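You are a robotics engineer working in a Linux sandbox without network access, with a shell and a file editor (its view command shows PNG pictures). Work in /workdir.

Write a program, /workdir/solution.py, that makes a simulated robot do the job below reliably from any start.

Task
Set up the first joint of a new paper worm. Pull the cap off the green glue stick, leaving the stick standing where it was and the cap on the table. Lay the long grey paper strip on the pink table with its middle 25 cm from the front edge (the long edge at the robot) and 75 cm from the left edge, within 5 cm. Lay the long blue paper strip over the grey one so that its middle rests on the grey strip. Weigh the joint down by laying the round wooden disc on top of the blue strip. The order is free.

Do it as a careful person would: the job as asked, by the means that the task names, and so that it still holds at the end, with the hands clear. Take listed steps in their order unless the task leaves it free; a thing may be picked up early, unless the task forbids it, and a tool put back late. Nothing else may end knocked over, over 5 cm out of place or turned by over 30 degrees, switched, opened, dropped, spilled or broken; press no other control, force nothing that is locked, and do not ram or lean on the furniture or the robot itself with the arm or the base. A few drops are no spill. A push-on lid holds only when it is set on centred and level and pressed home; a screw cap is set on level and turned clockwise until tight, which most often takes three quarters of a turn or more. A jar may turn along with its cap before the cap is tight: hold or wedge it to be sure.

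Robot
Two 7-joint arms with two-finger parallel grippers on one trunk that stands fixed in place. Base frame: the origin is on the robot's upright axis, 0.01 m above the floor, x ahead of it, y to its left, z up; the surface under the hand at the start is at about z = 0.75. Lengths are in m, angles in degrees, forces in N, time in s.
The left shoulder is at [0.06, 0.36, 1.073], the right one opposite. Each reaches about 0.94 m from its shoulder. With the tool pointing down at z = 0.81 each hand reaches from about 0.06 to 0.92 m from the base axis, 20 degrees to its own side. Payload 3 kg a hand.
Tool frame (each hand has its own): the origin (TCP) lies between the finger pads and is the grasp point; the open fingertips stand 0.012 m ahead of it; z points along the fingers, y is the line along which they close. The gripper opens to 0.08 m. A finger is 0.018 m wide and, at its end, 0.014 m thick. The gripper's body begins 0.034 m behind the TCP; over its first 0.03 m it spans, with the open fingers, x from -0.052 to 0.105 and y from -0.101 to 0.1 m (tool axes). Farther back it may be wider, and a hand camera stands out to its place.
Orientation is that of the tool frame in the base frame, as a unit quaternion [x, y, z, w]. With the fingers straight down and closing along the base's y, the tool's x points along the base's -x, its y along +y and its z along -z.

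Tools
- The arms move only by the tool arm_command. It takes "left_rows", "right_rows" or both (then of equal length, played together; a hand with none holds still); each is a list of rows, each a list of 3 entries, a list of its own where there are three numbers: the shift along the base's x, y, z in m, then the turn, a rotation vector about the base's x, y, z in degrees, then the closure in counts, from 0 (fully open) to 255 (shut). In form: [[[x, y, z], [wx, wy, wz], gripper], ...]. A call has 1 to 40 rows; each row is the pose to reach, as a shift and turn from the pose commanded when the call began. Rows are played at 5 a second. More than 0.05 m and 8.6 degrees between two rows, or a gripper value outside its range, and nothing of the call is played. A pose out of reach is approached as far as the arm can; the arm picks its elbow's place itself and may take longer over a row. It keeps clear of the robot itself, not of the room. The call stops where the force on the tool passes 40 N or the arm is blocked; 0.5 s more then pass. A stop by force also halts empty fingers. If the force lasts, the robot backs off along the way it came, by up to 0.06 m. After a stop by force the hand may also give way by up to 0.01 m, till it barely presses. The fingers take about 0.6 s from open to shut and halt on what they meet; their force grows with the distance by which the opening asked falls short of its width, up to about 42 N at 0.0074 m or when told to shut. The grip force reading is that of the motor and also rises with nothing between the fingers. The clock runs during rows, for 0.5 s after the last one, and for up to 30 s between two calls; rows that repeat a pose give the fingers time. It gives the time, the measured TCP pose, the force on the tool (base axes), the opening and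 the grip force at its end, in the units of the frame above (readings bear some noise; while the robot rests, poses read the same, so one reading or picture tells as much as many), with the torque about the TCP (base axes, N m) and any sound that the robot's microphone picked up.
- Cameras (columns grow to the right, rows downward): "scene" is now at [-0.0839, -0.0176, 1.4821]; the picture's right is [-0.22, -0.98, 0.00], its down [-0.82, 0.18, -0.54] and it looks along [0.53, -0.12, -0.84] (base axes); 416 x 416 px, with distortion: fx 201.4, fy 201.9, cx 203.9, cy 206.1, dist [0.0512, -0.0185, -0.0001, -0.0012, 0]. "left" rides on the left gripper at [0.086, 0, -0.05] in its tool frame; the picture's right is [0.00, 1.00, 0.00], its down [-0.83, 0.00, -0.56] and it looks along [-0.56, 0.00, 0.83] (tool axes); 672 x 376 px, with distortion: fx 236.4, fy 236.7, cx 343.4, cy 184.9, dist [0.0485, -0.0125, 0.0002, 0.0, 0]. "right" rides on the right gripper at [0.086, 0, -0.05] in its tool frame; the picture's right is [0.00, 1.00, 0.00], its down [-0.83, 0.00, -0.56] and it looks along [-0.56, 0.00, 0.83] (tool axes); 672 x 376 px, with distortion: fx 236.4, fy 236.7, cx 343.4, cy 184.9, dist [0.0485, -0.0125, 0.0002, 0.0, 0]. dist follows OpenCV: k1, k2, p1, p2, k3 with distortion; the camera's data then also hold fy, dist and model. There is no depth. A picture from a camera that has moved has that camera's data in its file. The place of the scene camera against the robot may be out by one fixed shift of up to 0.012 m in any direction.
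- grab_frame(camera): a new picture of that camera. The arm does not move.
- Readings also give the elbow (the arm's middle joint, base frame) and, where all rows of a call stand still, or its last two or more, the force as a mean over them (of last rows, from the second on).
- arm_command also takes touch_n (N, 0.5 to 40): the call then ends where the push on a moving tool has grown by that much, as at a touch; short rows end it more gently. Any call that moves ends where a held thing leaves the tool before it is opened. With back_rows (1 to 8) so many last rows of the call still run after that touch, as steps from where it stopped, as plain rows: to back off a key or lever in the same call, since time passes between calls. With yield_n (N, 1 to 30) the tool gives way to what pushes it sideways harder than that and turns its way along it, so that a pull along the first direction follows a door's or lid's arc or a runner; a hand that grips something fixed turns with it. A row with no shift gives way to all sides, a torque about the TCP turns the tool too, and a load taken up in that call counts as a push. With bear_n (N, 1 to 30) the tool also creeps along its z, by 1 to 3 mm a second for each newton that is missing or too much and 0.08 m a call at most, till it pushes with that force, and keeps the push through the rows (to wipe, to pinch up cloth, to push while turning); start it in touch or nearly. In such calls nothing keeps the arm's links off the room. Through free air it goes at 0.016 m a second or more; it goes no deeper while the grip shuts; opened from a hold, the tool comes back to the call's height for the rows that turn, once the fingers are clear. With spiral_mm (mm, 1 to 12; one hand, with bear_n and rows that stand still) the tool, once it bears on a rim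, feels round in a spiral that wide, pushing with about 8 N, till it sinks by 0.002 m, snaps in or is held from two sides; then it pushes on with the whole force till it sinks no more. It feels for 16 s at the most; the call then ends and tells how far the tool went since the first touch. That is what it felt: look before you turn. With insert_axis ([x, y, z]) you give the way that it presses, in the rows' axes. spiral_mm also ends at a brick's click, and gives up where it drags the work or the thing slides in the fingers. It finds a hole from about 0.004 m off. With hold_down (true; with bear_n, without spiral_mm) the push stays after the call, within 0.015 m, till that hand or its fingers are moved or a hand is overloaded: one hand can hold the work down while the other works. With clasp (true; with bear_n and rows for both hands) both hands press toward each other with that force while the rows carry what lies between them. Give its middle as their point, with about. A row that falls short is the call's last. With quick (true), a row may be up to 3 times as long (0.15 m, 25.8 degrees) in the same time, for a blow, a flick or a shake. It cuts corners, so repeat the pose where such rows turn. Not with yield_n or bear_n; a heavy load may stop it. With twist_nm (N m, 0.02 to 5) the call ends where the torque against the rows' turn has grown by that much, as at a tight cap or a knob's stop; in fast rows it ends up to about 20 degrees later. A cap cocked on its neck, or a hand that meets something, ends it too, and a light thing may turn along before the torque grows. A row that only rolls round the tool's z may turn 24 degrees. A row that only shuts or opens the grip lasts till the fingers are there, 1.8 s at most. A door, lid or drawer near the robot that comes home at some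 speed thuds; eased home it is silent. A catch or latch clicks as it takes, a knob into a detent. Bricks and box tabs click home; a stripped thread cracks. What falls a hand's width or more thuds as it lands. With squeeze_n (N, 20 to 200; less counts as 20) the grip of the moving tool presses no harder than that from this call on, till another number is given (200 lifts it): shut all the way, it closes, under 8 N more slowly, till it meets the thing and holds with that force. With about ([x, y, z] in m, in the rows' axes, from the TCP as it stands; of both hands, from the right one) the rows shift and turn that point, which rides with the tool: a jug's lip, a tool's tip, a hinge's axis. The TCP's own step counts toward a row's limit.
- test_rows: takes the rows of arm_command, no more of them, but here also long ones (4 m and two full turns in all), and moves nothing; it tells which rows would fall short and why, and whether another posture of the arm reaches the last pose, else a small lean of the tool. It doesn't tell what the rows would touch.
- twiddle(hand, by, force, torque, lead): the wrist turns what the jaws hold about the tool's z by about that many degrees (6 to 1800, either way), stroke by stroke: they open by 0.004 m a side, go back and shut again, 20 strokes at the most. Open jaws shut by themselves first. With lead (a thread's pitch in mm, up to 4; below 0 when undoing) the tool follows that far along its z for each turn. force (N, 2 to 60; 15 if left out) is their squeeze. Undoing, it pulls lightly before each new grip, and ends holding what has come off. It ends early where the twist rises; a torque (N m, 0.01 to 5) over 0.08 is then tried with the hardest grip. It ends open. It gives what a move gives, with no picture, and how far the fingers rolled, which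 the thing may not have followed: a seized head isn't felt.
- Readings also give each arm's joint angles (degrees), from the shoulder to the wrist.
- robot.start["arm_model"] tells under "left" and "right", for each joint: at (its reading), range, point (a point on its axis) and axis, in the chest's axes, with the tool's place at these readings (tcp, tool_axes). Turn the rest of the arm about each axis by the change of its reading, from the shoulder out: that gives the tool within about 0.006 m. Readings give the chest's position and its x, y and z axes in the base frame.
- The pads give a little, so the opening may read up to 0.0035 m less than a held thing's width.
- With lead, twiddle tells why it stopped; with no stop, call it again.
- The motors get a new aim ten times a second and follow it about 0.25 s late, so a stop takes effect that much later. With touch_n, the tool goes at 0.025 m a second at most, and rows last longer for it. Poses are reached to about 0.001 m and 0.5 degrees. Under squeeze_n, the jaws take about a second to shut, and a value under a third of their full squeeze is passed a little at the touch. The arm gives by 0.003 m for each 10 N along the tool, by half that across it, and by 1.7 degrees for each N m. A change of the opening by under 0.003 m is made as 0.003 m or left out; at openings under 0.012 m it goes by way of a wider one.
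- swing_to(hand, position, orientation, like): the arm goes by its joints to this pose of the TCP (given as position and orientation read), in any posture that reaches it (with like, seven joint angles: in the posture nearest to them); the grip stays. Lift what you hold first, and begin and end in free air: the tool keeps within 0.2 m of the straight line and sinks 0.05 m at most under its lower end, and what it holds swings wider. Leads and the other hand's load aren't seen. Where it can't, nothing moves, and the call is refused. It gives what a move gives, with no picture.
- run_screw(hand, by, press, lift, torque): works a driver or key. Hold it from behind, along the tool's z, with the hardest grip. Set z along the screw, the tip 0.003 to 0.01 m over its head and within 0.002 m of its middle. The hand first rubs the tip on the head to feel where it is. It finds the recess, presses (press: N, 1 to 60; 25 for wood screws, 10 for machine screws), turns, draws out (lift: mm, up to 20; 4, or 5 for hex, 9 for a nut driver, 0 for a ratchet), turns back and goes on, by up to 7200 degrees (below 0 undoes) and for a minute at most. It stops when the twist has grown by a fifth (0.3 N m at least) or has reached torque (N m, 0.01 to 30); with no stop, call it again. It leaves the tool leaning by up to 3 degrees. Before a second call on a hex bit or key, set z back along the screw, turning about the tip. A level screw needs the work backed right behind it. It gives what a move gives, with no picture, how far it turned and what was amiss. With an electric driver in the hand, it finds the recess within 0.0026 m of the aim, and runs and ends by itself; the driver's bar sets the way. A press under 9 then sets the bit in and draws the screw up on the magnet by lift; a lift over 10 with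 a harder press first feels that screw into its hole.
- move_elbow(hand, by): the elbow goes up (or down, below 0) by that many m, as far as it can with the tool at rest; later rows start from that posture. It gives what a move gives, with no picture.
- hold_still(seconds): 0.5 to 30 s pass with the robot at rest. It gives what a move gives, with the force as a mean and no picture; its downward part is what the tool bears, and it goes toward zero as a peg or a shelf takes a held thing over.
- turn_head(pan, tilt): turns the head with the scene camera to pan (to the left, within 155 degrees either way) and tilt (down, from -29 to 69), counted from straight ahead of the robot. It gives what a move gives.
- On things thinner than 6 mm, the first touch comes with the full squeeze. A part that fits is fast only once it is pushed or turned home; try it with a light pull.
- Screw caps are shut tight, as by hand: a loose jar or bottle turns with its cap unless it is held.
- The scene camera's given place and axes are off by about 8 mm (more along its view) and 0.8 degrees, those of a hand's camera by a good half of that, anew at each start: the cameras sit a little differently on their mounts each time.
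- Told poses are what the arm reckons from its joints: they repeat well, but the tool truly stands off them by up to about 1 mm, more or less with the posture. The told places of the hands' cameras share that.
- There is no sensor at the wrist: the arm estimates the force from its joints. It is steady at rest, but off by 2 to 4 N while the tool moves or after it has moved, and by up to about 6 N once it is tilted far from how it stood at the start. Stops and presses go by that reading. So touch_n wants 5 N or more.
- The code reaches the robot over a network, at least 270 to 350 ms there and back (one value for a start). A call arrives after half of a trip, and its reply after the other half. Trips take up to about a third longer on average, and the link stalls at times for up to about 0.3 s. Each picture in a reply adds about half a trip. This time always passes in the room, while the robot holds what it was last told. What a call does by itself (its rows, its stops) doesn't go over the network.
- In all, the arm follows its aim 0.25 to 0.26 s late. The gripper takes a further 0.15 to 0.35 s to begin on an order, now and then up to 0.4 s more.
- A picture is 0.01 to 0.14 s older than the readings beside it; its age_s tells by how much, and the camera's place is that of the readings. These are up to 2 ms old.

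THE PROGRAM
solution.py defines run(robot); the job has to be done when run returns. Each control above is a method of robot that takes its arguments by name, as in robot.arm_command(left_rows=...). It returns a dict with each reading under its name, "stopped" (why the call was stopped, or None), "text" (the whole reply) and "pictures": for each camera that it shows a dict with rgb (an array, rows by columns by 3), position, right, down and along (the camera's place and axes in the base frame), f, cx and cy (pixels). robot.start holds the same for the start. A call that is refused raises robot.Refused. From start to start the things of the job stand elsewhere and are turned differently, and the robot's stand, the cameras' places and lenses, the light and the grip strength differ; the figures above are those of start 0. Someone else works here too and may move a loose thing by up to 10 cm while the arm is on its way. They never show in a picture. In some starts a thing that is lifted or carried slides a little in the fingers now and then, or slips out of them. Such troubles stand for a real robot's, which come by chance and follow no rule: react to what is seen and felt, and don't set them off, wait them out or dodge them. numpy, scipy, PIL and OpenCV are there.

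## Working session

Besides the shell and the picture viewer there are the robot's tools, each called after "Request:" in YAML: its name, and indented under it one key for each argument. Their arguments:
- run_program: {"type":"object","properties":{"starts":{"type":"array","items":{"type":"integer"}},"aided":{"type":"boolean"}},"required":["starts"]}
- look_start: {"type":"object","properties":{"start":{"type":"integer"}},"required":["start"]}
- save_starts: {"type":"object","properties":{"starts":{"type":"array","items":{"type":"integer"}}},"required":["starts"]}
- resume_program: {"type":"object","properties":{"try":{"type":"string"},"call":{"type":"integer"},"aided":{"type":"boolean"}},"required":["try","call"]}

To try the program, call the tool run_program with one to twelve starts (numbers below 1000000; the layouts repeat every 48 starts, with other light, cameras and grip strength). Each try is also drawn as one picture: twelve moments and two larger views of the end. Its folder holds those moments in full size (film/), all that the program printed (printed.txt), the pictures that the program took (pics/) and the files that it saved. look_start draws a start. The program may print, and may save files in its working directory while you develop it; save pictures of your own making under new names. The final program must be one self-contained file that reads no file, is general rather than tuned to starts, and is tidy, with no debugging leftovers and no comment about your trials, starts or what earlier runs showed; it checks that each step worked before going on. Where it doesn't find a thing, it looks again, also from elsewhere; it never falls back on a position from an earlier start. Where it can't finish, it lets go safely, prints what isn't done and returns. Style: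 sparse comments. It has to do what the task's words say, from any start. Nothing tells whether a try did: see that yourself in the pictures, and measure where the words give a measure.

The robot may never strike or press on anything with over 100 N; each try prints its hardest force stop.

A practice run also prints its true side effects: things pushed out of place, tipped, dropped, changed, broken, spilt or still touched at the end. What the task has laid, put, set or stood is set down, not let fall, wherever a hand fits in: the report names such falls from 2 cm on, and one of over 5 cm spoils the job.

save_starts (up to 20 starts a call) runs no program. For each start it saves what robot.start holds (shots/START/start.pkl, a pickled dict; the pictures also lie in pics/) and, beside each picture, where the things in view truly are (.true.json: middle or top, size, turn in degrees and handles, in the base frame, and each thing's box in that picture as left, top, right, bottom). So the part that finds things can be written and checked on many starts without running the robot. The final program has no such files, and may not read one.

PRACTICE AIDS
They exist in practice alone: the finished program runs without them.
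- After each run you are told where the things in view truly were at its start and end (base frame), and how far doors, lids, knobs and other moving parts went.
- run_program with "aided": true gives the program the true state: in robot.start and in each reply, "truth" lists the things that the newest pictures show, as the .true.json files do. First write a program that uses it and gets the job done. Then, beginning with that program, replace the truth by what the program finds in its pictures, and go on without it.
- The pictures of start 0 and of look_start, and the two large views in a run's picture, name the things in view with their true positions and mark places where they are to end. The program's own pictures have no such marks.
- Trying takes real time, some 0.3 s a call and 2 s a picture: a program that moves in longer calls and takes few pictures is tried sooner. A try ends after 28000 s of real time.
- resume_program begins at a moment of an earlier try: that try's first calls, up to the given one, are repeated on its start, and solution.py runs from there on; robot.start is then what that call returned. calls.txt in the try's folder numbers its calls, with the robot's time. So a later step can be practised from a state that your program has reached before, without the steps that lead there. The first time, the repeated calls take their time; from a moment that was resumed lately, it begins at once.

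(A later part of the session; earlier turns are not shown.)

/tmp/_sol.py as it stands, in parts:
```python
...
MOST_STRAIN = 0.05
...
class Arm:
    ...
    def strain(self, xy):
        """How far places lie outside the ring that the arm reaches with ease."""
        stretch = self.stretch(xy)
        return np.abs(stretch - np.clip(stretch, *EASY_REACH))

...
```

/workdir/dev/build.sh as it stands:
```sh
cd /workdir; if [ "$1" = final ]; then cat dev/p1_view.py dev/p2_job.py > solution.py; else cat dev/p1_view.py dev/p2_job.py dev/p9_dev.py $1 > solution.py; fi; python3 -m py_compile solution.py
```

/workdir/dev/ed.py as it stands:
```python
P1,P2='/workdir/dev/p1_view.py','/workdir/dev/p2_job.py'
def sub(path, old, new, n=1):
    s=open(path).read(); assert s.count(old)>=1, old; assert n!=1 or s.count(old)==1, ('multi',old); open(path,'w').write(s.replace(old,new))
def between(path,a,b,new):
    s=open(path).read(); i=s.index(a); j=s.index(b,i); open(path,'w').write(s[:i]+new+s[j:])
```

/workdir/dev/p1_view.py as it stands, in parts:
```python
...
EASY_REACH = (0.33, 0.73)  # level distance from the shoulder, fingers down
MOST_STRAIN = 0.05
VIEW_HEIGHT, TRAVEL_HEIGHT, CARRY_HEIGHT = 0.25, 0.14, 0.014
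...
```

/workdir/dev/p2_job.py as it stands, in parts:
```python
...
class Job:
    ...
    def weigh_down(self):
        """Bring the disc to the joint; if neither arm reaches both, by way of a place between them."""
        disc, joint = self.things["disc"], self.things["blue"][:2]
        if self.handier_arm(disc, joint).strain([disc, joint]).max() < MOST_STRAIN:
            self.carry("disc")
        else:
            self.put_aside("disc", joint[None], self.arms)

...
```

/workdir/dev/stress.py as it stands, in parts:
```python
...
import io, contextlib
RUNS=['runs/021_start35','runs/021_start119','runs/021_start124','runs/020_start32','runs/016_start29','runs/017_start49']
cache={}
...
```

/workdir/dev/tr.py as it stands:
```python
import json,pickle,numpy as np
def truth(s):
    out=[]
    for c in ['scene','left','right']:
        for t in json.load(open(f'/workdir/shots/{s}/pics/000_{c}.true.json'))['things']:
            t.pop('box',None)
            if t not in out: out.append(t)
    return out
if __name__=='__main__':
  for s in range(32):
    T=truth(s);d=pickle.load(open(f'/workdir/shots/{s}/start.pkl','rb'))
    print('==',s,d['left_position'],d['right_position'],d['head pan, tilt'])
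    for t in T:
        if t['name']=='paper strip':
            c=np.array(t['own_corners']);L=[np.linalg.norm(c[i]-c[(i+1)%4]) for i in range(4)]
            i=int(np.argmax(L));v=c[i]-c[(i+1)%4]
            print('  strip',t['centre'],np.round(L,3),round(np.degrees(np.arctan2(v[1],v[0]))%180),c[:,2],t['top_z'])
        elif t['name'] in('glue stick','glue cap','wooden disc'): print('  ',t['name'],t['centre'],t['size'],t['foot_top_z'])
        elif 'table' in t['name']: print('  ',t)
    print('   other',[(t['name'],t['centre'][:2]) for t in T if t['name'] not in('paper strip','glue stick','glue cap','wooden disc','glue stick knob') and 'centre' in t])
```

```bash
cd /workdir && sed -i "s#'runs/016_start29','runs/017_start49'#'runs/021_start96','runs/021_start114'#" dev/stress.py; time OMP_NUM_THREADS=1 timeout 560 python3 dev/stress.py 300 2
```

```text
[-0.21971421  0.03098787] [0.0846862  0.44520849]
[('gl br Br dr', 61), ('gl br Bl dl', 48), ('gl bl Bl dl', 40), ('dr gl br Br dr', 28), ('gl br Br dl', 26), ('dl gl bl Bl dl', 18), ('dr gl br Bl dl', 14), ('dl gl br Bl dl', 11), ('dl gl br Br dl', 10), ('dr gl br Br dl', 9), ('gl br Bl dr', 9), ('gl bl Bl dr', 8), ('dr gl bl Bl dl', 3), ('dr gl br Bl dr', 2), ('gl br Bl dr dl', 2), ('gl bl Br dl', 2), ('dl gl br Br dr', 1), ('gl bl Bl dr dl', 1), ('gl br Br dr dr', 1), ('gl bl Br dr', 1), ('dr gl bl Br dl', 1)]
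13 [0.819 0.201] [ 0.453 -0.332] ['no room to cross the strips']
82 [0.849 0.201] [ 0.612 -0.123] ['no room to cross the strips']
219 [0.778 0.049] [ 0.783 -0.012] ['reach right [0.802 0.516]']
229 [0.823 0.217] [ 0.5   -0.225] ['no room to cross the strips']
real	3m9.449s
user	6m6.450s
sys	0m6.373s
```

```bash
cd /workdir && python3 - <<'E'
import sys; sys.path.insert(0,'dev')
from ed import *
sub(P1,'MOST_STRAIN = 0.05','MOST_STRAIN = 0.06')
sub(P2,'.strain([disc, joint]).max() < MOST_STRAIN:','.strain([disc, joint]).max() < MOST_STRAIN / 2:')
E
sh dev/build.sh; OMP_NUM_THREADS=1 timeout 560 python3 dev/stress.py 300 2 | tail -n +3
```

```text
219 [0.778 0.049] [ 0.783 -0.012] ['reach right [0.802 0.516]']
229 [0.823 0.217] [ 0.5   -0.225] ['no room to cross the strips']
```

Request:
run_program:
  starts: [224,272,60,144,106,81,84,57]
  aided: true

```text
start 224: the program ran to its end; ended at 271 s after 132 calls; force stops 0; side effects: none; picture: runs/024_start224/film.png
truly, at the start (base frame, m): glue stick middle [0.659, -0.221, 0.795], turned -95.0 degrees; paper strip middle [0.799, 0.22, 0.753], its own corners [[0.941, 0.176, 0.753], [0.668, 0.291, 0.756], [0.658, 0.264, 0.756], [0.93, 0.149, 0.753]], 100% lying open; pink craft table top [0.719, 0.095, 0.752], turned -95.0 degrees; paper strip middle [0.722, -0.052, 0.753], its own corners [[0.825, 0.057, 0.753], [0.604, -0.142, 0.753], [0.62, -0.161, 0.753], [0.842, 0.038, 0.753]], 100% lying open; wooden disc middle [0.481, -0.334, 0.755], turned -26.0 degrees; glue cap middle [0.659, -0.221, 0.826], turned -95.0 degrees; paper circle middle [0.587, -0.295, 0.752], its own corners [[0.569, -0.274, 0.752], [0.566, -0.312, 0.752], [0.604, -0.315, 0.752], [0.607, -0.278, 0.752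]], 100% lying open; paper slip middle [0.565, -0.413, 0.752], its own corners [[0.53, -0.36, 0.752], [0.527, -0.465, 0.752], [0.601, -0.467, 0.752], [0.604, -0.362, 0.752]], 100% lying open; pen cap middle [0.629, 0.46, 0.758], turned -177.0 degrees; glue stick knob middle [0.659, -0.221, 0.758], turned to -0.0 degrees (shut 0.0, open 360.0); peg's sprung half middle [0.727, 0.48, 0.763], turned to -0.0 degrees (shut 0.0, open 14.0); clothes peg middle [0.726, 0.486, 0.757], turned -75.0 degrees; jar cap middle [0.822, -0.077, 0.786], turned -95.0 degrees; felt pen middle [0.626, 0.514, 0.758], turned -177.0 degrees; jar cap middle [0.794, -0.099, 0.786], turned -95.0 degrees; mixing dish middle [0.7, -0.426, 0.763], turned -95.0 degrees
truly, at the end (base frame, m): glue stick middle [0.659, -0.221, 0.795], turned -95.0 degrees; paper strip middle [0.519, 0.114, 0.753], its own corners [[0.64, 0.028, 0.753], [0.417, 0.223, 0.754], [0.398, 0.2, 0.755], [0.622, 0.006, 0.753]], 100% lying open; pink craft table top [0.719, 0.095, 0.752], turned -95.0 degrees; paper strip middle [0.52, 0.117, 0.753], its own corners [[0.609, 0.238, 0.753], [0.414, 0.013, 0.753], [0.432, -0.004, 0.753], [0.627, 0.221, 0.753]], 100% lying open; wooden disc middle [0.518, 0.118, 0.756], turned 15.0 degrees; paper slip middle [0.565, -0.413, 0.752], its own corners [[0.53, -0.36, 0.752], [0.527, -0.465, 0.752], [0.601, -0.467, 0.752], [0.604, -0.362, 0.752]], 100% lying open; mixing dish middle [0.7, -0.426, 0.763], turned -95.0 degrees; paper circle middle [0.587, -0.295, 0.752], its own corners [[0.569, -0.274, 0.752], [0.566, -0.312, 0.752], [0.604, -0.315, 0.752], [0.607, -0.278, 0.752]], 100% lying open; glue middle [0.659, -0.221, 0.798], slid to -0.0 (shut 0.0, open 0.004); glue stick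 knob middle [0.659, -0.221, 0.758], turned to 0.0 degrees (shut 0.0, open 360.0); paint brush middle [0.774, -0.336, 0.756], turned -1.0 degrees; paint brush middle [0.783, -0.299, 0.756], turned -13.0 degrees; googly eye middle [0.824, -0.456, 0.757], turned 45.0 degrees; googly eye middle [0.824, -0.494, 0.757], turned 115.0 degrees; small tray middle [0.836, -0.469, 0.759], turned -95.0 degrees; googly eye middle [0.853, -0.442, 0.757], turned -95.0 degrees
truly, parts that move: glue stick knob turns from 0 (shut) to 360 (open) degrees: -0 at the start, -0 to -0 on the way, 0 at the end; peg's sprung half turns from 0 (shut) to 14 (open) degrees: -0 at the start, -0 to -0 on the way, -0 at the end; peg's sprung half turns from 0 (shut) to 14 (open) degrees: -0 at the start, -0 to -0 on the way, -0 at the end; stapler head turns from 4 (shut) to 0 (open) degrees: 4 at the start, 4 to 4 on the way, 4 at the end; peg's sprung half turns from 0 (shut) to 14 (open) degrees: -0 at the start, -0 to -0 on the way, -0 at the end; glue slides from 0 (shut) to 4 (open) mm: -0 at the start, -0 to -0 on the way, -0 at the end
the disc slipped out
done

start 272: the program ran to its end; ended at 317 s after 154 calls; force stops 0; side effects: none; picture: runs/024_start272/film.png
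truly, at the start (base frame, m): glue stick middle [0.768, -0.131, 0.809], turned -95.0 degrees; paper strip middle [0.908, 0.31, 0.767], its own corners [[1.05, 0.267, 0.768], [0.777, 0.382, 0.771], [0.767, 0.354, 0.77], [1.039, 0.239, 0.767]], 100% lying open; pink craft table top [0.828, 0.185, 0.766], turned -95.0 degrees; paper strip middle [0.831, 0.038, 0.767], its own corners [[0.934, 0.147, 0.767], [0.713, -0.052, 0.767], [0.729, -0.071, 0.767], [0.951, 0.128, 0.768]], 100% lying open; wooden disc middle [0.59, -0.244, 0.769], turned -25.0 degrees; paper slip middle [0.674, -0.323, 0.767], its own corners [[0.639, -0.27, 0.767], [0.636, -0.375, 0.767], [0.71, -0.376, 0.767], [0.713, -0.271, 0.767]], 100% lying open; paper circle middle [0.696, -0.204, 0.767], its own corners [[0.678, -0.184, 0.767], [0.675, -0.222, 0.767], [0.713, -0.225, 0.767], [0.716, -0.187, 0.767]], 100% lying open; glue cap middle [0.768, -0.131, 0.84], turned -95.0 degrees; mixing dish middle [0.809, -0.336, 0.777], turned -95.0 degrees; glue stick knob middle [0.768, -0.131, 0.772], turned to -0.0 degrees (shut 0.0, open 360.0); paint brush middle [0.883, -0.246, 0.77], turned -1.0 degrees; paint brush middle [0.892, -0.209, 0.77], turned -13.0 degrees; googly eye middle [0.933, -0.365, 0.772], turned 45.0 degrees; googly eye middle [0.933, -0.404, 0.772], turned 115.0 degrees; small tray middle [0.945, -0.379, 0.773], turned -95.0 degrees
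truly, at the end (base frame, m): glue stick middle [0.769, -0.13, 0.809], turned -95.0 degrees; paper strip middle [0.626, 0.201, 0.767], its own corners [[0.703, 0.075, 0.767], [0.576, 0.342, 0.769], [0.549, 0.328, 0.769], [0.677, 0.062, 0.767]], 100% lying open; pink craft table top [0.828, 0.185, 0.766], turned -95.0 degrees; paper strip middle [0.628, 0.199, 0.767], its own corners [[0.757, 0.274, 0.767], [0.488, 0.147, 0.767], [0.498, 0.123, 0.767], [0.768, 0.252, 0.768]], 100% lying open; wooden disc middle [0.625, 0.2, 0.77], turned -16.0 degrees; paper slip middle [0.674, -0.323, 0.767], its own corners [[0.639, -0.27, 0.767], [0.636, -0.375, 0.767], [0.71, -0.376, 0.767], [0.713, -0.271, 0.767]], 100% lying open; mixing dish middle [0.809, -0.336, 0.777], turned -95.0 degrees; paper circle middle [0.696, -0.204, 0.767], its own corners [[0.678, -0.184, 0.767], [0.675, -0.222, 0.767], [0.713, -0.225, 0.767], [0.716, -0.187, 0.767]], 100% lying open; glue middle [0.769, -0.13, 0.813], slid to 0.0 (shut 0.0, open 0.004); glue stick knob middle [0.769, -0.13, 0.772], turned to 0.0 degrees (shut 0.0, open 360.0)
truly, parts that move: glue stick knob turns from 0 (shut) to 360 (open) degrees: -0 at the start, -0 to -0 on the way, 0 at the end; peg's sprung half turns from 0 (shut) to 14 (open) degrees: -0 at the start, -0 to -0 on the way, -0 at the end; peg's sprung half turns from 0 (shut) to 14 (open) degrees: -0 at the start, -0 to -0 on the way, -0 at the end; peg's sprung half turns from 0 (shut) to 14 (open) degrees: -0 at the start, -0 to -0 on the way, -0 at the end; stapler head turns from 4 (shut) to 0 (open) degrees: 4 at the start, 4 to 4 on the way, 4 at the end; staple magazine turns from 0 (shut) to 7 (open) degrees: 7 at the start, 7 to 7 on the way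, 7 at the end; glue slides from 0 (shut) to 4 (open) mm: -0 at the start, -0 to -0 on the way, 0 at the end
the disc slipped out
done

start 60: the program ran to its end; ended at 280 s after 136 calls; force stops 0; side effects: none; picture: runs/024_start60/film.png
truly, at the start (base frame, m): glue stick middle [0.708, -0.182, 0.796], turned -84.0 degrees; paper strip middle [0.757, 0.278, 0.754], its own corners [[0.904, 0.265, 0.754], [0.614, 0.322, 0.757], [0.609, 0.293, 0.756], [0.9, 0.236, 0.754]], 100% lying open; pink craft table top [0.704, 0.14, 0.753], turned -84.0 degrees; paper strip middle [0.737, -0.003, 0.754], its own corners [[0.815, 0.124, 0.754], [0.638, -0.115, 0.754], [0.658, -0.131, 0.754], [0.835, 0.109, 0.754]], 100% lying open; wooden disc middle [0.52, -0.327, 0.756], turned -132.0 degrees; glue cap middle [0.708, -0.182, 0.827], turned -84.0 degrees; paper circle middle [0.652, -0.268, 0.753], its own corners [[0.631, -0.251, 0.753], [0.636, -0.289, 0.753], [0.673, -0.285, 0.753], [0.669, -0.247, 0.753]], 100% lying open; paper slip middle [0.656, -0.389, 0.753], its own corners [[0.61, -0.343, 0.753], [0.628, -0.447, 0.753], [0.701, -0.434, 0.753], [0.683, -0.33, 0.753]], 100% lying open; pen cap middle [0.542, 0.48, 0.759], turned -165.0 degrees; jar cap middle [0.816, -0.035, 0.787], turned -84.0 degrees; glue stick knob middle [0.708, -0.182, 0.759], turned to -0.0 degrees (shut 0.0, open 360.0); jar cap middle [0.839, -0.008, 0.787], turned -84.0 degrees; paint jar middle [0.816, -0.035, 0.772], turned -84.0 degrees; paint jar middle [0.839, -0.008, 0.772], turned -84.0 degrees; jar cap middle [0.847, -0.039, 0.787], turned -84.0 degrees; jar cap middle [0.828, -0.064, 0.787], turned -84.0 degrees
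truly, at the end (base frame, m): glue stick middle [0.709, -0.182, 0.796], turned -84.0 degrees; paper strip middle [0.504, 0.115, 0.753], its own corners [[0.64, 0.055, 0.754], [0.383, 0.201, 0.755], [0.369, 0.175, 0.755], [0.626, 0.029, 0.754]], 100% lying open; pink craft table top [0.704, 0.14, 0.753], turned -84.0 degrees; paper strip middle [0.506, 0.112, 0.753], its own corners [[0.571, 0.247, 0.754], [0.421, -0.01, 0.754], [0.442, -0.023, 0.754], [0.592, 0.234, 0.754]], 100% lying open; wooden disc middle [0.505, 0.114, 0.757], turned -140.0 degrees; paper slip middle [0.656, -0.389, 0.753], its own corners [[0.61, -0.343, 0.753], [0.628, -0.447, 0.753], [0.701, -0.434, 0.753], [0.683, -0.33, 0.753]], 100% lying open; paper circle middle [0.652, -0.268, 0.753], its own corners [[0.631, -0.251, 0.753], [0.636, -0.289, 0.753], [0.673, -0.285, 0.753], [0.669, -0.247, 0.753]], 100% lying open; mixing dish middle [0.79, -0.374, 0.764], turned -84.0 degrees; glue middle [0.709, -0.182, 0.799], slid to -0.0 (shut 0.0, open 0.004)
truly, parts that move: glue stick knob turns from 0 (shut) to 360 (open) degrees: -0 at the start, -0 to -0 on the way, 0 at the end; peg's sprung half turns from 0 (shut) to 14 (open) degrees: -0 at the start, -0 to -0 on the way, -0 at the end; peg's sprung half turns from 0 (shut) to 14 (open) degrees: -0 at the start, -0 to -0 on the way, -0 at the end; peg's sprung half turns from 0 (shut) to 14 (open) degrees: -0 at the start, -0 to -0 on the way, -0 at the end; glue slides from 0 (shut) to 4 (open) mm: -0 at the start, -0 to -0 on the way, -0 at the end
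done

start 144: the program ran to its end; ended at 257 s after 125 calls; force stops 0; side effects: none; picture: runs/024_start144/film.png
truly, at the start (base frame, m): glue stick middle [0.71, -0.187, 0.811], turned -94.0 degrees; paper strip middle [0.84, 0.257, 0.769], its own corners [[0.983, 0.217, 0.77], [0.708, 0.326, 0.773], [0.698, 0.298, 0.772], [0.973, 0.19, 0.769]], 100% lying open; pink craft table top [0.763, 0.13, 0.768], turned -94.0 degrees; paper strip middle [0.77, -0.016, 0.769], its own corners [[0.87, 0.095, 0.769], [0.653, -0.108, 0.769], [0.67, -0.128, 0.769], [0.887, 0.077, 0.77]], 100% lying open; wooden disc middle [0.364, -0.236, 0.771], turned 67.0 degrees; glue cap middle [0.71, -0.187, 0.842], turned -94.0 degrees; paper circle middle [0.64, -0.262, 0.769], its own corners [[0.622, -0.241, 0.769], [0.619, -0.279, 0.769], [0.657, -0.282, 0.769], [0.66, -0.244, 0.769]], 100% lying open; paper slip middle [0.621, -0.381, 0.769], its own corners [[0.584, -0.328, 0.769], [0.584, -0.433, 0.769], [0.658, -0.433, 0.769], [0.658, -0.328, 0.769]], 100% lying open; glue stick knob middle [0.71, -0.187, 0.774], turned to -0.0 degrees (shut 0.0, open 360.0); mixing dish middle [0.756, -0.39, 0.779], turned -94.0 degrees; pen cap middle [0.665, 0.494, 0.774], turned -175.0 degrees; paint brush middle [0.828, -0.299, 0.772], turned 0.0 degrees
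truly, at the end (base frame, m): glue stick middle [0.71, -0.186, 0.811], turned -94.0 degrees; paper strip middle [0.561, 0.143, 0.769], its own corners [[0.685, 0.061, 0.769], [0.456, 0.249, 0.771], [0.438, 0.225, 0.771], [0.667, 0.038, 0.77]], 100% lying open; pink craft table top [0.763, 0.13, 0.768], turned -94.0 degrees; paper strip middle [0.564, 0.14, 0.769], its own corners [[0.65, 0.263, 0.769], [0.46, 0.033, 0.769], [0.479, 0.016, 0.769], [0.669, 0.247, 0.77]], 100% lying open; wooden disc middle [0.564, 0.142, 0.772], turned 67.0 degrees; paper slip middle [0.621, -0.381, 0.769], its own corners [[0.584, -0.328, 0.769], [0.584, -0.433, 0.769], [0.658, -0.433, 0.769], [0.658, -0.328, 0.769]], 100% lying open; mixing dish middle [0.756, -0.39, 0.779], turned -94.0 degrees; paper circle middle [0.64, -0.262, 0.769], its own corners [[0.622, -0.241, 0.769], [0.619, -0.279, 0.769], [0.657, -0.282, 0.769], [0.66, -0.244, 0.769]], 100% lying open; glue middle [0.71, -0.186, 0.815], slid to -0.0 (shut 0.0, open 0.004); glue stick knob middle [0.71, -0.186, 0.774], turned to 0.0 degrees (shut 0.0, open 360.0); paint brush middle [0.828, -0.299, 0.772], turned 0.0 degrees; googly eye middle [0.88, -0.417, 0.774], turned 46.0 degrees; googly eye middle [0.881, -0.456, 0.774], turned 116.0 degrees; paint brush middle [0.836, -0.262, 0.772], turned -12.0 degrees; small tray middle [0.893, -0.43, 0.775], turned -94.0 degrees; glue cap middle [0.684, -0.108, 0.78], turned -92.0 degrees
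truly, parts that move: glue stick knob turns from 0 (shut) to 360 (open) degrees: -0 at the start, -0 to -0 on the way, 0 at the end; peg's sprung half turns from 0 (shut) to 14 (open) degrees: -0 at the start, -0 to -0 on the way, -0 at the end; peg's sprung half turns from 0 (shut) to 14 (open) degrees: -0 at the start, -0 to -0 on the way, -0 at the end; peg's sprung half turns from 0 (shut) to 14 (open) degrees: -0 at the start, -0 to -0 on the way, -0 at the end; stapler head turns from 4 (shut) to 0 (open) degrees: 4 at the start, 4 to 4 on the way, 4 at the end; glue slides from 0 (shut) to 4 (open) mm: -0 at the start, -0 to -0 on the way, -0 at the end
done

start 106: the program ran to its end; ended at 415 s after 254 calls; force stops 0; side effects: none; picture: runs/024_start106/film.png
truly, at the start (base frame, m): glue stick middle [0.761, -0.205, 0.801], turned -94.0 degrees; paper strip middle [0.894, 0.238, 0.759], its own corners [[1.036, 0.197, 0.759], [0.762, 0.307, 0.762], [0.752, 0.279, 0.761], [1.026, 0.169, 0.758]], 100% lying open; pink craft table top [0.816, 0.111, 0.758], turned -94.0 degrees; paper strip middle [0.822, -0.035, 0.758], its own corners [[0.923, 0.075, 0.759], [0.704, -0.127, 0.758], [0.721, -0.146, 0.758], [0.94, 0.057, 0.759]], 100% lying open; wooden disc middle [0.623, -0.114, 0.761], turned 83.0 degrees; glue cap middle [0.761, -0.205, 0.832], turned -94.0 degrees; paper circle middle [0.69, -0.28, 0.758], its own corners [[0.672, -0.26, 0.758], [0.669, -0.298, 0.758], [0.707, -0.301, 0.758], [0.71, -0.263, 0.758]], 100% lying open; paper slip middle [0.671, -0.399, 0.758], its own corners [[0.634, -0.346, 0.758], [0.633, -0.451, 0.758], [0.707, -0.452, 0.758], [0.708, -0.347, 0.758]], 100% lying open; glue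 stick knob middle [0.761, -0.205, 0.764], turned to -0.0 degrees (shut 0.0, open 360.0); mixing dish middle [0.805, -0.409, 0.768], turned -94.0 degrees; paint brush middle [0.878, -0.319, 0.761], turned 0.0 degrees; paint brush middle [0.886, -0.281, 0.761], turned -12.0 degrees; jar cap middle [0.9, -0.112, 0.792], turned -94.0 degrees; jar cap middle [0.894, -0.082, 0.792], turned -94.0 degrees; paint jar middle [0.9, -0.112, 0.777], turned -94.0 degrees; paint jar middle [0.894, -0.082, 0.777], turned -94.0 degrees
truly, at the end (base frame, m): glue stick middle [0.761, -0.205, 0.801], turned -95.0 degrees; paper strip middle [0.613, 0.115, 0.758], its own corners [[0.704, -0.002, 0.759], [0.547, 0.249, 0.76], [0.522, 0.232, 0.76], [0.68, -0.018, 0.759]], 100% lying open; pink craft table top [0.816, 0.111, 0.758], turned -94.0 degrees; paper strip middle [0.616, 0.115, 0.758], its own corners [[0.737, 0.203, 0.759], [0.482, 0.048, 0.758], [0.495, 0.026, 0.758], [0.75, 0.181, 0.759]], 100% lying open; wooden disc middle [0.613, 0.112, 0.761], turned 125.0 degrees; paper slip middle [0.671, -0.399, 0.758], its own corners [[0.634, -0.346, 0.758], [0.633, -0.451, 0.758], [0.707, -0.452, 0.758], [0.708, -0.347, 0.758]], 100% lying open; paper circle middle [0.69, -0.28, 0.758], its own corners [[0.672, -0.26, 0.758], [0.669, -0.298, 0.758], [0.707, -0.301, 0.758], [0.71, -0.263, 0.758]], 100% lying open; mixing dish middle [0.805, -0.409, 0.768], turned -94.0 degrees; glue middle [0.761, -0.205, 0.804], slid to 0.0 (shut 0.0, open 0.004); glue stick knob middle [0.761, -0.205, 0.764], turned to 0.0 degrees (shut 0.0, open 360.0); paint brush middle [0.878, -0.319, 0.761], turned 0.0 degrees; paint brush middle [0.886, -0.281, 0.761], turned -12.0 degrees
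truly, parts that move: glue stick knob turns from 0 (shut) to 360 (open) degrees: -0 at the start, -0 to -0 on the way, 0 at the end; peg's sprung half turns from 0 (shut) to 14 (open) degrees: -0 at the start, -0 to -0 on the way, -0 at the end; peg's sprung half turns from 0 (shut) to 14 (open) degrees: -0 at the start, -0 to -0 on the way, -0 at the end; peg's sprung half turns from 0 (shut) to 14 (open) degrees: -0 at the start, -0 to -0 on the way, -0 at the end; stapler head turns from 4 (shut) to 0 (open) degrees: 4 at the start, 4 to 4 on the way, 4 at the end; staple magazine turns from 0 (shut) to 7 (open) degrees: 7 at the start, 7 to 7 on the way, 7 at the end; glue slides from 0 (shut) to 4 (open) mm: 0 at the start, 0 to 0 on the way, 0 at the end
trouble: the right hand did not arrive (out of reach)
trouble: the right hand did not arrive (out of reach)
done

start 81: the program ran to its end; ended at 253 s after 124 calls; force stops 0; side effects: none; picture: runs/024_start81/film.png
truly, at the start (base frame, m): glue stick middle [0.665, -0.206, 0.809], turned -89.0 degrees; paper strip middle [0.752, 0.248, 0.767], its own corners [[0.898, 0.222, 0.767], [0.613, 0.304, 0.77], [0.606, 0.275, 0.77], [0.89, 0.194, 0.767]], 100% lying open; pink craft table top [0.687, 0.114, 0.766], turned -89.0 degrees; paper strip middle [0.708, -0.031, 0.767], its own corners [[0.797, 0.09, 0.767], [0.601, -0.134, 0.767], [0.619, -0.152, 0.767], [0.816, 0.073, 0.767]], 100% lying open; wooden disc middle [0.499, -0.284, 0.769], turned -7.0 degrees; glue cap middle [0.665, -0.206, 0.84], turned -89.0 degrees; paper slip middle [0.595, -0.408, 0.766], its own corners [[0.554, -0.36, 0.766], [0.564, -0.464, 0.766], [0.637, -0.457, 0.766], [0.627, -0.353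, 0.766]], 100% lying open; paper circle middle [0.602, -0.288, 0.766], its own corners [[0.583, -0.27, 0.766], [0.584, -0.308, 0.766], [0.622, -0.307, 0.766], [0.621, -0.269, 0.766]], 100% lying open; mixing dish middle [0.73, -0.405, 0.777], turned -89.0 degrees; glue stick knob middle [0.665, -0.206, 0.772], turned to -0.0 degrees (shut 0.0, open 360.0); paint brush middle [0.794, -0.307, 0.77], turned 5.0 degrees; paint brush middle [0.798, -0.269, 0.77], turned -7.0 degrees; googly eye middle [0.857, -0.42, 0.771], turned 51.0 degrees; googly eye middle [0.862, -0.457, 0.771], turned 121.0 degrees; small tray middle [0.871, -0.431, 0.773], turned -89.0 degrees; googly eye middle [0.884, -0.403, 0.771], turned -89.0 degrees
truly, at the end (base frame, m): glue stick middle [0.665, -0.207, 0.809], turned -89.0 degrees; paper strip middle [0.481, 0.101, 0.767], its own corners [[0.617, 0.043, 0.767], [0.358, 0.186, 0.768], [0.345, 0.16, 0.769], [0.604, 0.017, 0.767]], 100% lying open; pink craft table top [0.687, 0.114, 0.766], turned -89.0 degrees; paper strip middle [0.483, 0.101, 0.767], its own corners [[0.543, 0.238, 0.767], [0.401, -0.024, 0.767], [0.423, -0.037, 0.767], [0.565, 0.226, 0.767]], 100% lying open; wooden disc middle [0.481, 0.101, 0.77], turned 10.0 degrees; paper slip middle [0.595, -0.408, 0.766], its own corners [[0.554, -0.36, 0.766], [0.564, -0.464, 0.766], [0.637, -0.457, 0.766], [0.627, -0.353, 0.766]], 100% lying open; paper circle middle [0.602, -0.288, 0.766], its own corners [[0.583, -0.27, 0.766], [0.584, -0.308, 0.766], [0.622, -0.307, 0.766], [0.621, -0.269, 0.766]], 100% lying open; mixing dish middle [0.73, -0.405, 0.777], turned -89.0 degrees; glue middle [0.665, -0.207, 0.812], slid to -0.0 (shut 0.0, open 0.004); glue stick knob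 middle [0.665, -0.207, 0.772], turned to 0.0 degrees (shut 0.0, open 360.0); paint brush middle [0.794, -0.307, 0.77], turned 5.0 degrees; paint brush middle [0.798, -0.269, 0.77], turned -7.0 degrees; googly eye middle [0.857, -0.42, 0.771], turned 51.0 degrees; googly eye middle [0.862, -0.457, 0.771], turned 121.0 degrees; glue cap middle [0.65, -0.133, 0.778], turned -86.0 degrees; small tray middle [0.871, -0.431, 0.773], turned -89.0 degrees
truly, parts that move: glue stick knob turns from 0 (shut) to 360 (open) degrees: -0 at the start, -0 to -0 on the way, 0 at the end; peg's sprung half turns from 0 (shut) to 14 (open) degrees: -0 at the start, -0 to -0 on the way, -0 at the end; peg's sprung half turns from 0 (shut) to 14 (open) degrees: -0 at the start, -0 to -0 on the way, -0 at the end; peg's sprung half turns from 0 (shut) to 14 (open) degrees: -0 at the start, -0 to -0 on the way, -0 at the end; stapler head turns from 4 (shut) to 0 (open) degrees: 4 at the start, 4 to 4 on the way, 4 at the end; glue slides from 0 (shut) to 4 (open) mm: -0 at the start, -0 to -0 on the way, -0 at the end
done

start 84: the program ran to its end; ended at 248 s after 123 calls; force stops 0; side effects: none; picture: runs/024_start84/film.png
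truly, at the start (base frame, m): glue stick middle [0.609, -0.223, 0.809], turned -91.0 degrees; paper strip middle [0.712, 0.228, 0.767], its own corners [[0.857, 0.197, 0.767], [0.575, 0.289, 0.77], [0.567, 0.26, 0.769], [0.848, 0.169, 0.766]], 100% lying open; pink craft table top [0.642, 0.097, 0.766], turned -91.0 degrees; paper strip middle [0.658, -0.049, 0.766], its own corners [[0.752, 0.068, 0.767], [0.547, -0.148, 0.766], [0.565, -0.166, 0.766], [0.769, 0.051, 0.767]], 100% lying open; wooden disc middle [0.261, -0.162, 0.769], turned -155.0 degrees; glue cap middle [0.609, -0.223, 0.84], turned -91.0 degrees; paper circle middle [0.543, -0.302, 0.766], its own corners [[0.524, -0.283, 0.766], [0.524, -0.321, 0.766], [0.562, -0.321, 0.766], [0.562, -0.283, 0.766]], 100% lying open; glue stick knob middle [0.609, -0.223, 0.772], turned to -0.0 degrees (shut 0.0, open 360.0); paper slip middle [0.532, -0.422, 0.766], its own corners [[0.492, -0.372, 0.766], [0.498, -0.477, 0.766], [0.572, -0.472, 0.766], [0.566, -0.367, 0.766]], 100% lying open; mixing dish middle [0.667, -0.423, 0.776], turned -91.0 degrees; paint brush middle [0.739, -0.29, 0.769], turned -9.0 degrees; jar cap middle [0.741, -0.12, 0.8], turned -91.0 degrees; paint brush middle [0.734, -0.328, 0.769], turned 3.0 degrees; jar cap middle [0.733, -0.09, 0.8], turned -91.0 degrees; paint jar middle [0.741, -0.12, 0.785], turned -91.0 degrees; paint jar middle [0.733, -0.09, 0.785], turned -91.0 degrees
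truly, at the end (base frame, m): glue stick middle [0.609, -0.223, 0.809], turned -91.0 degrees; paper strip middle [0.442, 0.096, 0.766], its own corners [[0.569, 0.02, 0.767], [0.331, 0.196, 0.768], [0.314, 0.172, 0.768], [0.553, -0.004, 0.767]], 100% lying open; pink craft table top [0.642, 0.097, 0.766], turned -91.0 degrees; paper strip middle [0.445, 0.095, 0.766], its own corners [[0.524, 0.222, 0.767], [0.346, -0.016, 0.766], [0.366, -0.032, 0.766], [0.544, 0.207, 0.767]], 100% lying open; wooden disc middle [0.444, 0.097, 0.769], turned -168.0 degrees; paper slip middle [0.532, -0.422, 0.766], its own corners [[0.492, -0.372, 0.766], [0.498, -0.477, 0.766], [0.572, -0.472, 0.766], [0.566, -0.367, 0.766]], 100% lying open; mixing dish middle [0.667, -0.423, 0.776], turned -91.0 degrees; paper circle middle [0.543, -0.302, 0.766], its own corners [[0.524, -0.283, 0.766], [0.524, -0.321, 0.766], [0.562, -0.321, 0.766], [0.562, -0.283, 0.766]], 100% lying open; glue middle [0.609, -0.223, 0.812], slid to -0.0 (shut 0.0, open 0.004); paint brush middle [0.734, -0.328, 0.769], turned 3.0 degrees; glue stick knob middle [0.609, -0.223, 0.772], turned to 0.0 degrees (shut 0.0, open 360.0); paint brush middle [0.739, -0.29, 0.769], turned -9.0 degrees; googly eye middle [0.793, -0.443, 0.771], turned 49.0 degrees; googly eye middle [0.796, -0.481, 0.771], turned 119.0 degrees; small tray middle [0.807, -0.455, 0.773], turned -91.0 degrees; googly eye middle [0.821, -0.427, 0.771], turned -91.0 degrees
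truly, parts that move: glue stick knob turns from 0 (shut) to 360 (open) degrees: -0 at the start, -0 to -0 on the way, 0 at the end; peg's sprung half turns from 0 (shut) to 14 (open) degrees: -0 at the start, -0 to -0 on the way, -0 at the end; peg's sprung half turns from 0 (shut) to 14 (open) degrees: -0 at the start, -0 to -0 on the way, -0 at the end; peg's sprung half turns from 0 (shut) to 14 (open) degrees: -0 at the start, -0 to -0 on the way, -0 at the end; glue slides from 0 (shut) to 4 (open) mm: -0 at the start, -0 to -0 on the way, -0 at the end
done

start 57: the program ran to its end; ended at 301 s after 152 calls; force stops 0; side effects: none; picture: runs/024_start57/film.png
truly, at the start (base frame, m): glue stick middle [0.701, -0.172, 0.812], turned -85.0 degrees; paper strip middle [0.763, 0.287, 0.77], its own corners [[0.91, 0.268, 0.77], [0.622, 0.335, 0.773], [0.616, 0.306, 0.772], [0.904, 0.24, 0.77]], 100% lying open; pink craft table top [0.705, 0.15, 0.769], turned -85.0 degrees; paper strip middle [0.734, 0.006, 0.769], its own corners [[0.817, 0.131, 0.77], [0.633, -0.103, 0.769], [0.652, -0.12, 0.769], [0.836, 0.115, 0.77]], 100% lying open; wooden disc middle [0.571, 0.016, 0.772], turned -102.0 degrees; glue cap middle [0.701, -0.172, 0.843], turned -85.0 degrees; paper circle middle [0.642, -0.256, 0.769], its own corners [[0.622, -0.239, 0.769], [0.625, -0.277, 0.769], [0.663, -0.274, 0.769], [0.66, -0.236, 0.769]], 100% lying open; glue stick knob middle [0.701, -0.172, 0.775], turned to -0.0 degrees (shut 0.0, open 360.0); paper slip middle [0.642, -0.377, 0.769], its own corners [[0.597, -0.33, 0.769], [0.613, -0.434, 0.769], [0.686, -0.423, 0.769], [0.67, -0.32, 0.769]], 100% lying open; mixing dish middle [0.776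, -0.366, 0.78], turned -85.0 degrees; paint brush middle [0.836, -0.227, 0.772], turned -3.0 degrees; jar cap middle [0.823, -0.057, 0.803], turned -85.0 degrees; paint brush middle [0.834, -0.265, 0.772], turned 9.0 degrees; jar cap middle [0.813, -0.029, 0.803], turned -85.0 degrees; paint jar middle [0.823, -0.057, 0.788], turned -85.0 degrees; pen cap middle [0.554, 0.494, 0.775], turned -167.0 degrees
truly, at the end (base frame, m): glue stick middle [0.7, -0.171, 0.812], turned -86.0 degrees; paper strip middle [0.502, 0.122, 0.769], its own corners [[0.642, 0.074, 0.77], [0.374, 0.199, 0.771], [0.362, 0.171, 0.771], [0.631, 0.047, 0.77]], 100% lying open; pink craft table top [0.705, 0.15, 0.769], turned -85.0 degrees; paper strip middle [0.504, 0.122, 0.769], its own corners [[0.555, 0.263, 0.77], [0.431, -0.007, 0.769], [0.453, -0.019, 0.769], [0.577, 0.252, 0.77]], 100% lying open; wooden disc middle [0.502, 0.122, 0.772], turned -126.0 degrees; paper slip middle [0.642, -0.377, 0.769], its own corners [[0.597, -0.33, 0.769], [0.613, -0.434, 0.769], [0.686, -0.423, 0.769], [0.67, -0.32, 0.769]], 100% lying open; paper circle middle [0.642, -0.256, 0.769], its own corners [[0.622, -0.239, 0.769], [0.625, -0.277, 0.769], [0.663, -0.274, 0.769], [0.66, -0.236, 0.769]], 100% lying open; mixing dish middle [0.776, -0.366, 0.78], turned -85.0 degrees; glue middle [0.7, -0.171, 0.815], slid to -0.0 (shut 0.0, open 0.004)
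truly, parts that move: glue stick knob turns from 0 (shut) to 360 (open) degrees: -0 at the start, -0 to -0 on the way, 0 at the end; peg's sprung half turns from 0 (shut) to 14 (open) degrees: -0 at the start, -0 to -0 on the way, -0 at the end; peg's sprung half turns from 0 (shut) to 14 (open) degrees: -0 at the start, -0 to -0 on the way, -0 at the end; peg's sprung half turns from 0 (shut) to 14 (open) degrees: -0 at the start, -0 to -0 on the way, -0 at the end; stapler head turns from 4 (shut) to 0 (open) degrees: 4 at the start, 4 to 4 on the way, 4 at the end; glue slides from 0 (shut) to 4 (open) mm: -0 at the start, -0 to -0 on the way, -0 at the end
done
```

```bash
cd /workdir && grep -E "uncap|>>|TRUE glue" runs/024_start106/log.txt | grep -v snapshot | sed 's/None None None//; s/hand would fall short://; s/uncap.plan_pull.reaches//' | cut -c1-130 | awk 'NR<=30 || NR>62' | head -70; python3 dev/arch.py runs/024*
```

```text
      TRUE glue stick [0.761, -0.205, 0.801] 0
      TRUE glue cap [0.761, -0.205, 0.832] 0
102 201.6 uncap/park/go r [0.3297, -0.5475, 1.0378] [-0.2, 0.2, -1.1] 0.0798  
103 None  r   right  row 5 (row 5: the arm is stretched; short by 0.01 m and 0.0 degrees; another posture of the arm reaches the l
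104 None  r   every row is in reach
105 None  l   left  row 7 (row 7: the arm is stretched; short by 0.023 m and 0.0 degrees; no clear posture reaches the last pose f
106 None  r   right  row 4, 5, 6 (row 4: the arm is stretched; short by 0.065 m and 11.0 degrees; no clear posture reaches the las
107 None  r   every row is in reach
108 None  l   left  row 7 (row 7: the arm is stretched; short by 0.058 m and 0.0 degrees; no clear posture reaches the last pose f
109 None  r   right  row 4, 5, 6 (row 4: the arm is stretched; short by 0.106 m and 16.0 degrees; no clear posture reaches the las
110 None  r   every row is in reach
111 None  l   left  row 6, 7 (row 6: the arm is stretched; short by 0.015 m and 2.0 degrees; no clear posture reaches the last pos
112 None  r   right  row 4, 5, 6 (row 4: the arm is stretched; short by 0.134 m and 18.0 degrees; no clear posture reaches the las
113 None  r   every row is in reach
114 None  l   left  row 6, 7 (row 6: the arm is stretched; short by 0.043 m and 6.0 degrees; no clear posture reaches the last pos
115 None  r   right  row 5 (row 5: the arm is stretched; short by 0.01 m and 0.0 degrees; another posture of the arm reaches the l
116 None  r   every row is in reach
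117 None  l   left  row 7 (row 7: the arm is stretched; short by 0.013 m and 0.0 degrees; no clear posture reaches the last pose f
118 None  r   right  row 4, 5, 6 (row 4: the arm is stretched; short by 0.065 m and 11.0 degrees; no clear posture reaches the las
119 None  r   every row is in reach
120 None  l   left  row 7 (row 7: the arm is stretched; short by 0.048 m and 0.0 degrees; no clear posture reaches the last pose f
121 None  r   right  row 4, 5, 6 (row 4: the arm is stretched; short by 0.106 m and 16.0 degrees; no clear posture reaches the las
122 None  r   every row is in reach
123 None  l   left  row 6, 7 (row 6: the arm is stretched; short by 0.012 m and 2.0 degrees; no clear posture reaches the last pos
124 None  r   right  row 4, 5, 6 (row 4: the arm is stretched; short by 0.134 m and 18.0 degrees; no clear posture reaches the las
125 None  r   every row is in reach
126 None  l   left  row 6, 7 (row 6: the arm is stretched; short by 0.041 m and 6.0 degrees; no clear posture reaches the last pos
127 None  r   every row is in reach
128 None  l   every row is in reach
129 215.2 uncap/go r [0.7803, -0.2644, 0.9062] [1.5, -4.2, -2.4] 0.0597  
204 None  r   every row is in reach
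205 None  l   left  row 7 (row 7: the arm is stretched; short by 0.012 m and 0.0 degrees; no clear posture reaches the last pose f
206 None  r   right  row 4, 5, 6 (row 4: the arm is stretched; short by 0.063 m and 11.0 degrees; no clear posture reaches the las
207 None  r   every row is in reach
208 None  l   left  row 7 (row 7: the arm is stretched; short by 0.045 m and 0.0 degrees; no clear posture reaches the last pose f
209 None  r   right  row 4, 5, 6 (row 4: the arm is stretched; short by 0.106 m and 16.0 degrees; no clear posture reaches the las
210 None  r   every row is in reach
211 None  l   left  row 6, 7 (row 6: the arm is stretched; short by 0.01 m and 1.0 degrees; no clear posture reaches the last pose
212 None  r   right  row 4, 5, 6 (row 4: the arm is stretched; short by 0.134 m and 18.0 degrees; no clear posture reaches the las
213 None  r   every row is in reach
214 None  l   left  row 6, 7 (row 6: the arm is stretched; short by 0.041 m and 6.0 degrees; no clear posture reaches the last pos
215 None  r   right  row 5 (row 5: the arm is stretched; short by 0.01 m and 0.0 degrees; another posture of the arm reaches the l
216 None  r   every row is in reach
217 None  l   every row is in reach
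218 343.1 uncap/go r [0.7688, -0.2662, 0.9059] [1.9, -4.6, -0.9] 0.0597  
220 345.3 uncap/go r [0.7687, -0.2507, 0.8261] [1.7, -3.4, -1.1] 0.0597  
222 348.2 uncap/go r [0.7615, -0.2066, 0.8061] [1.7, -4.5, -1.4] 0.0597  
224 351.1 uncap/grip r [0.7609, -0.2066, 0.8059] [1.0, -5.2, -1.2] 0.0207  
225 354.0 uncap/go r [0.7541, -0.1674, 0.806] [2.0, -4.0, -1.5] 0.0207  
      TRUE glue stick [0.754, -0.166, 0.801] 0
      TRUE glue cap [0.754, -0.166, 0.832] 0
226 359.2 uncap/go l [0.7467, -0.1267, 0.8365] [-0.7, -0.4, 0.2] 0.06  
227 361.0 uncap/go l [0.753, -0.1664, 0.8349] [-0.6, -0.6, -1.0] 0.06  
228 363.4 uncap/pull/grip l [0.7538, -0.166, 0.8352] [2.4, -0.7, -0.8] 0.0231  
229 367.5 uncap/pull l [0.7533, -0.1665, 0.8653] [-1.0, 0.2, -0.6] 0.0231  
      TRUE glue cap [0.753, -0.167, 0.862] 0
231 370.2 uncap/set_cap_down/go l [0.746, -0.0744, 0.7848] [0.2, -0.3, 0.2] 0.0234  
      TRUE glue cap [0.745, -0.074, 0.781] 13
232 372.8 uncap/set_cap_down/feel_down l [0.7463, -0.0746, 0.7762] [-0.3, -0.7, 0.0] 0.0234  
      TRUE glue cap [0.746, -0.074, 0.773] 13
233 374.2 uncap/set_cap_down/grip l [0.7463, -0.0747, 0.7762] [-0.3, -0.7, 0.0] 0.0303  
      TRUE glue cap [0.747, -0.066, 0.769] 0
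234 375.9 uncap/set_cap_down/grip l [0.7463, -0.0746, 0.7762] [-0.3, -0.8, 0.0] 0.0504  
235 377.3 uncap/set_cap_down/rise l [0.7458, -0.0746, 0.7884] [-1.1, -0.7, -1.6] 0.0504  
236 378.9 uncap/set_cap_down/rise/go l [0.7457, -0.0751, 0.8979] [-0.7, -0.5, -1.2] 0.0801  
237 381.7 uncap/release_stick r [0.7608, -0.2066, 0.8061] [1.4, -4.6, -1.2] 0.0207  
      TRUE glue stick [0.761, -0.205, 0.801] 0
238 383.5 uncap/release_stick/feel_down r [0.761, -0.2066, 0.8061] [1.2, -5.0, -0.8] 0.0207 stopped in row 4 (right hand): the for
239 385.1 uncap/release_stick/grip r [0.761, -0.2067, 0.8061] [1.2, -4.7, -1.7] 0.0297  
240 386.7 uncap/release_stick/grip r [0.761, -0.2066, 0.8061] [1.3, -4.8, -1.7] 0.0597  
024_start272   l str 0.73 arch   16   16 op 0.072 roll -0.06  0.10  0.10 tq  0.01  0.26  0.07 F 0.4 15.2
024_start84    r str 0.64 arch   16   16 op 0.0714 roll  0.00 -0.00 -0.04 tq  0.17  0.09  0.30 F 0.7 15.6
024_start106   r str 0.73 arch   17   16 op 0.0702 roll -0.08 -0.04 -0.04 tq -0.05 -0.34 -0.48 F 0.3 15.6
024_start224   r str 0.70 arch   17   18 op 0.0706 roll  0.04  0.00  0.03 tq -0.20 -0.29 -0.31 F 0.3 17.0
024_start57    l str 0.69 arch   17   17 op 0.0701 roll -0.11  0.05  0.05 tq  0.09  0.13 -0.03 F -0.6 13.9
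024_start60    l str 0.69 arch   17   16 op 0.0702 roll  0.22 -0.05  0.03 tq  0.20  0.62  0.49 F -0.2 16.0
024_start144   l str 0.73 arch   18   17 op 0.0703 roll  0.04 -0.10 -0.10 tq  0.03  0.02 -0.03 F 0.7 15.2
024_start81    l str 0.68 arch   18   17 op 0.0702 roll  0.14 -0.03 -0.05 tq -0.25 -0.10  0.08 F 0.0 16.0
```

```bash
cd /workdir && grep -A16 "^129 " runs/024_start106/log.txt | grep -v snapshot | cut -c1-130; python3 - <<'E'
import pickle
s,c=pickle.load(open('runs/024_start106/calls.pkl','rb'))
for i in (103,127):
    print(i,c[i-1][1]['right_rows'][-1],c[i-1][2]['text'][:420])
for i in range(129,137):
    o=c[i-1][2]
    if 'right_position' in o: print(i,o['right_joint angles'],[l for l in o['text'].split('\n') if 'reach' in l])
for i in (222,225): print(i,c[i-1][2]['right_joint angles'])
E
```

```text
129 215.2 uncap/go r [0.7803, -0.2644, 0.9062] [1.5, -4.2, -2.4] 0.0597  
131 218.8 uncap/go r [0.7743, -0.2484, 0.8264] [2.2, -3.8, -0.2] 0.0597  
133 220.4 uncap/go r [0.7748, -0.2492, 0.8266] [2.0, -5.4, -0.5] 0.0597  
134 221.8 uncap/release_stick/grip r [0.7735, -0.2486, 0.8266] [2.1, -3.8, -1.1] 0.0297  
135 223.6 uncap/release_stick/grip r [0.7735, -0.2485, 0.8268] [2.5, -4.9, -1.8] 0.0597  
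136 224.7 uncap/release_stick/go r [0.7735, -0.2485, 0.8269] [2.5, -5.0, -1.8] 0.0597  
  >> trouble: the right hand did not arrive (out of reach)
137 226.9 let_go/rise r [0.7719, -0.2486, 0.8377] [1.6, -3.3, -1.2] 0.0597  
138 228.7 let_go/rise/go r [0.7725, -0.2493, 0.8975] [1.8, -4.4, -2.4] 0.0798  
139 232.8 survey/tour l [0.4196, 0.2998, 1.1005] [-0.6, -0.1, -1.2] 0.0801  
141 237.0 survey/tour r [0.579, -0.3409, 1.0694] [2.0, -0.1, -0.1] 0.0798  
143 239.9 survey/tour r [0.3789, -0.1815, 1.0993] [2.6, -0.5, -0.3] 0.0798  
103 [[0.428684040286652, 0.33953898866127463, -0.23199999999999998], [42.46767093165001, 60.65011959201598, -60.65011959201598], 0] right hand would fall short: row 5 (row 5: the arm is stretched; short by 0.01 m and 0.0 degrees; another posture of the arm reaches the last pose)
127 [[0.41500323455362526, 0.377126693492711, -0.23199999999999998], [42.46767093165001, 60.65011959201598, -60.65011959201598], 0] every row is in reach
129 [-11.2, 76.7, 10.5, 32.9, 50.4, 105.4, 62.0] []
131 [-20.8, 95.5, 64.5, 27.0, -3.4, 98.1, 69.0] []
133 [-20.8, 95.5, 64.4, 26.9, -3.4, 98.1, 69.0] ['right hand out of reach, approached as far as the arm can: row 1 (row 1: the arm is stretched; short by 0.006 m and 0.0 degrees)']
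134 [-17.3, 97.1, 64.6, 20.0, -3.3, 101.1, 68.9] []
135 [-18.8, 96.5, 64.6, 22.8, -3.2, 100.1, 69.3] []
136 [-18.8, 96.5, 64.6, 22.8, -3.2, 100.1, 69.3] ['right hand out of reach, approached as far as the arm can: row 1 (row 1: the arm is stretched; short by 0.008 m and 0.0 degrees)']
222 [-34.6, 83.9, 56.7, 67.2, 8.5, 67.5, 67.7]
225 [-33.7, 84.1, 58.3, 71.0, 7.7, 62.6, 68.9]
```

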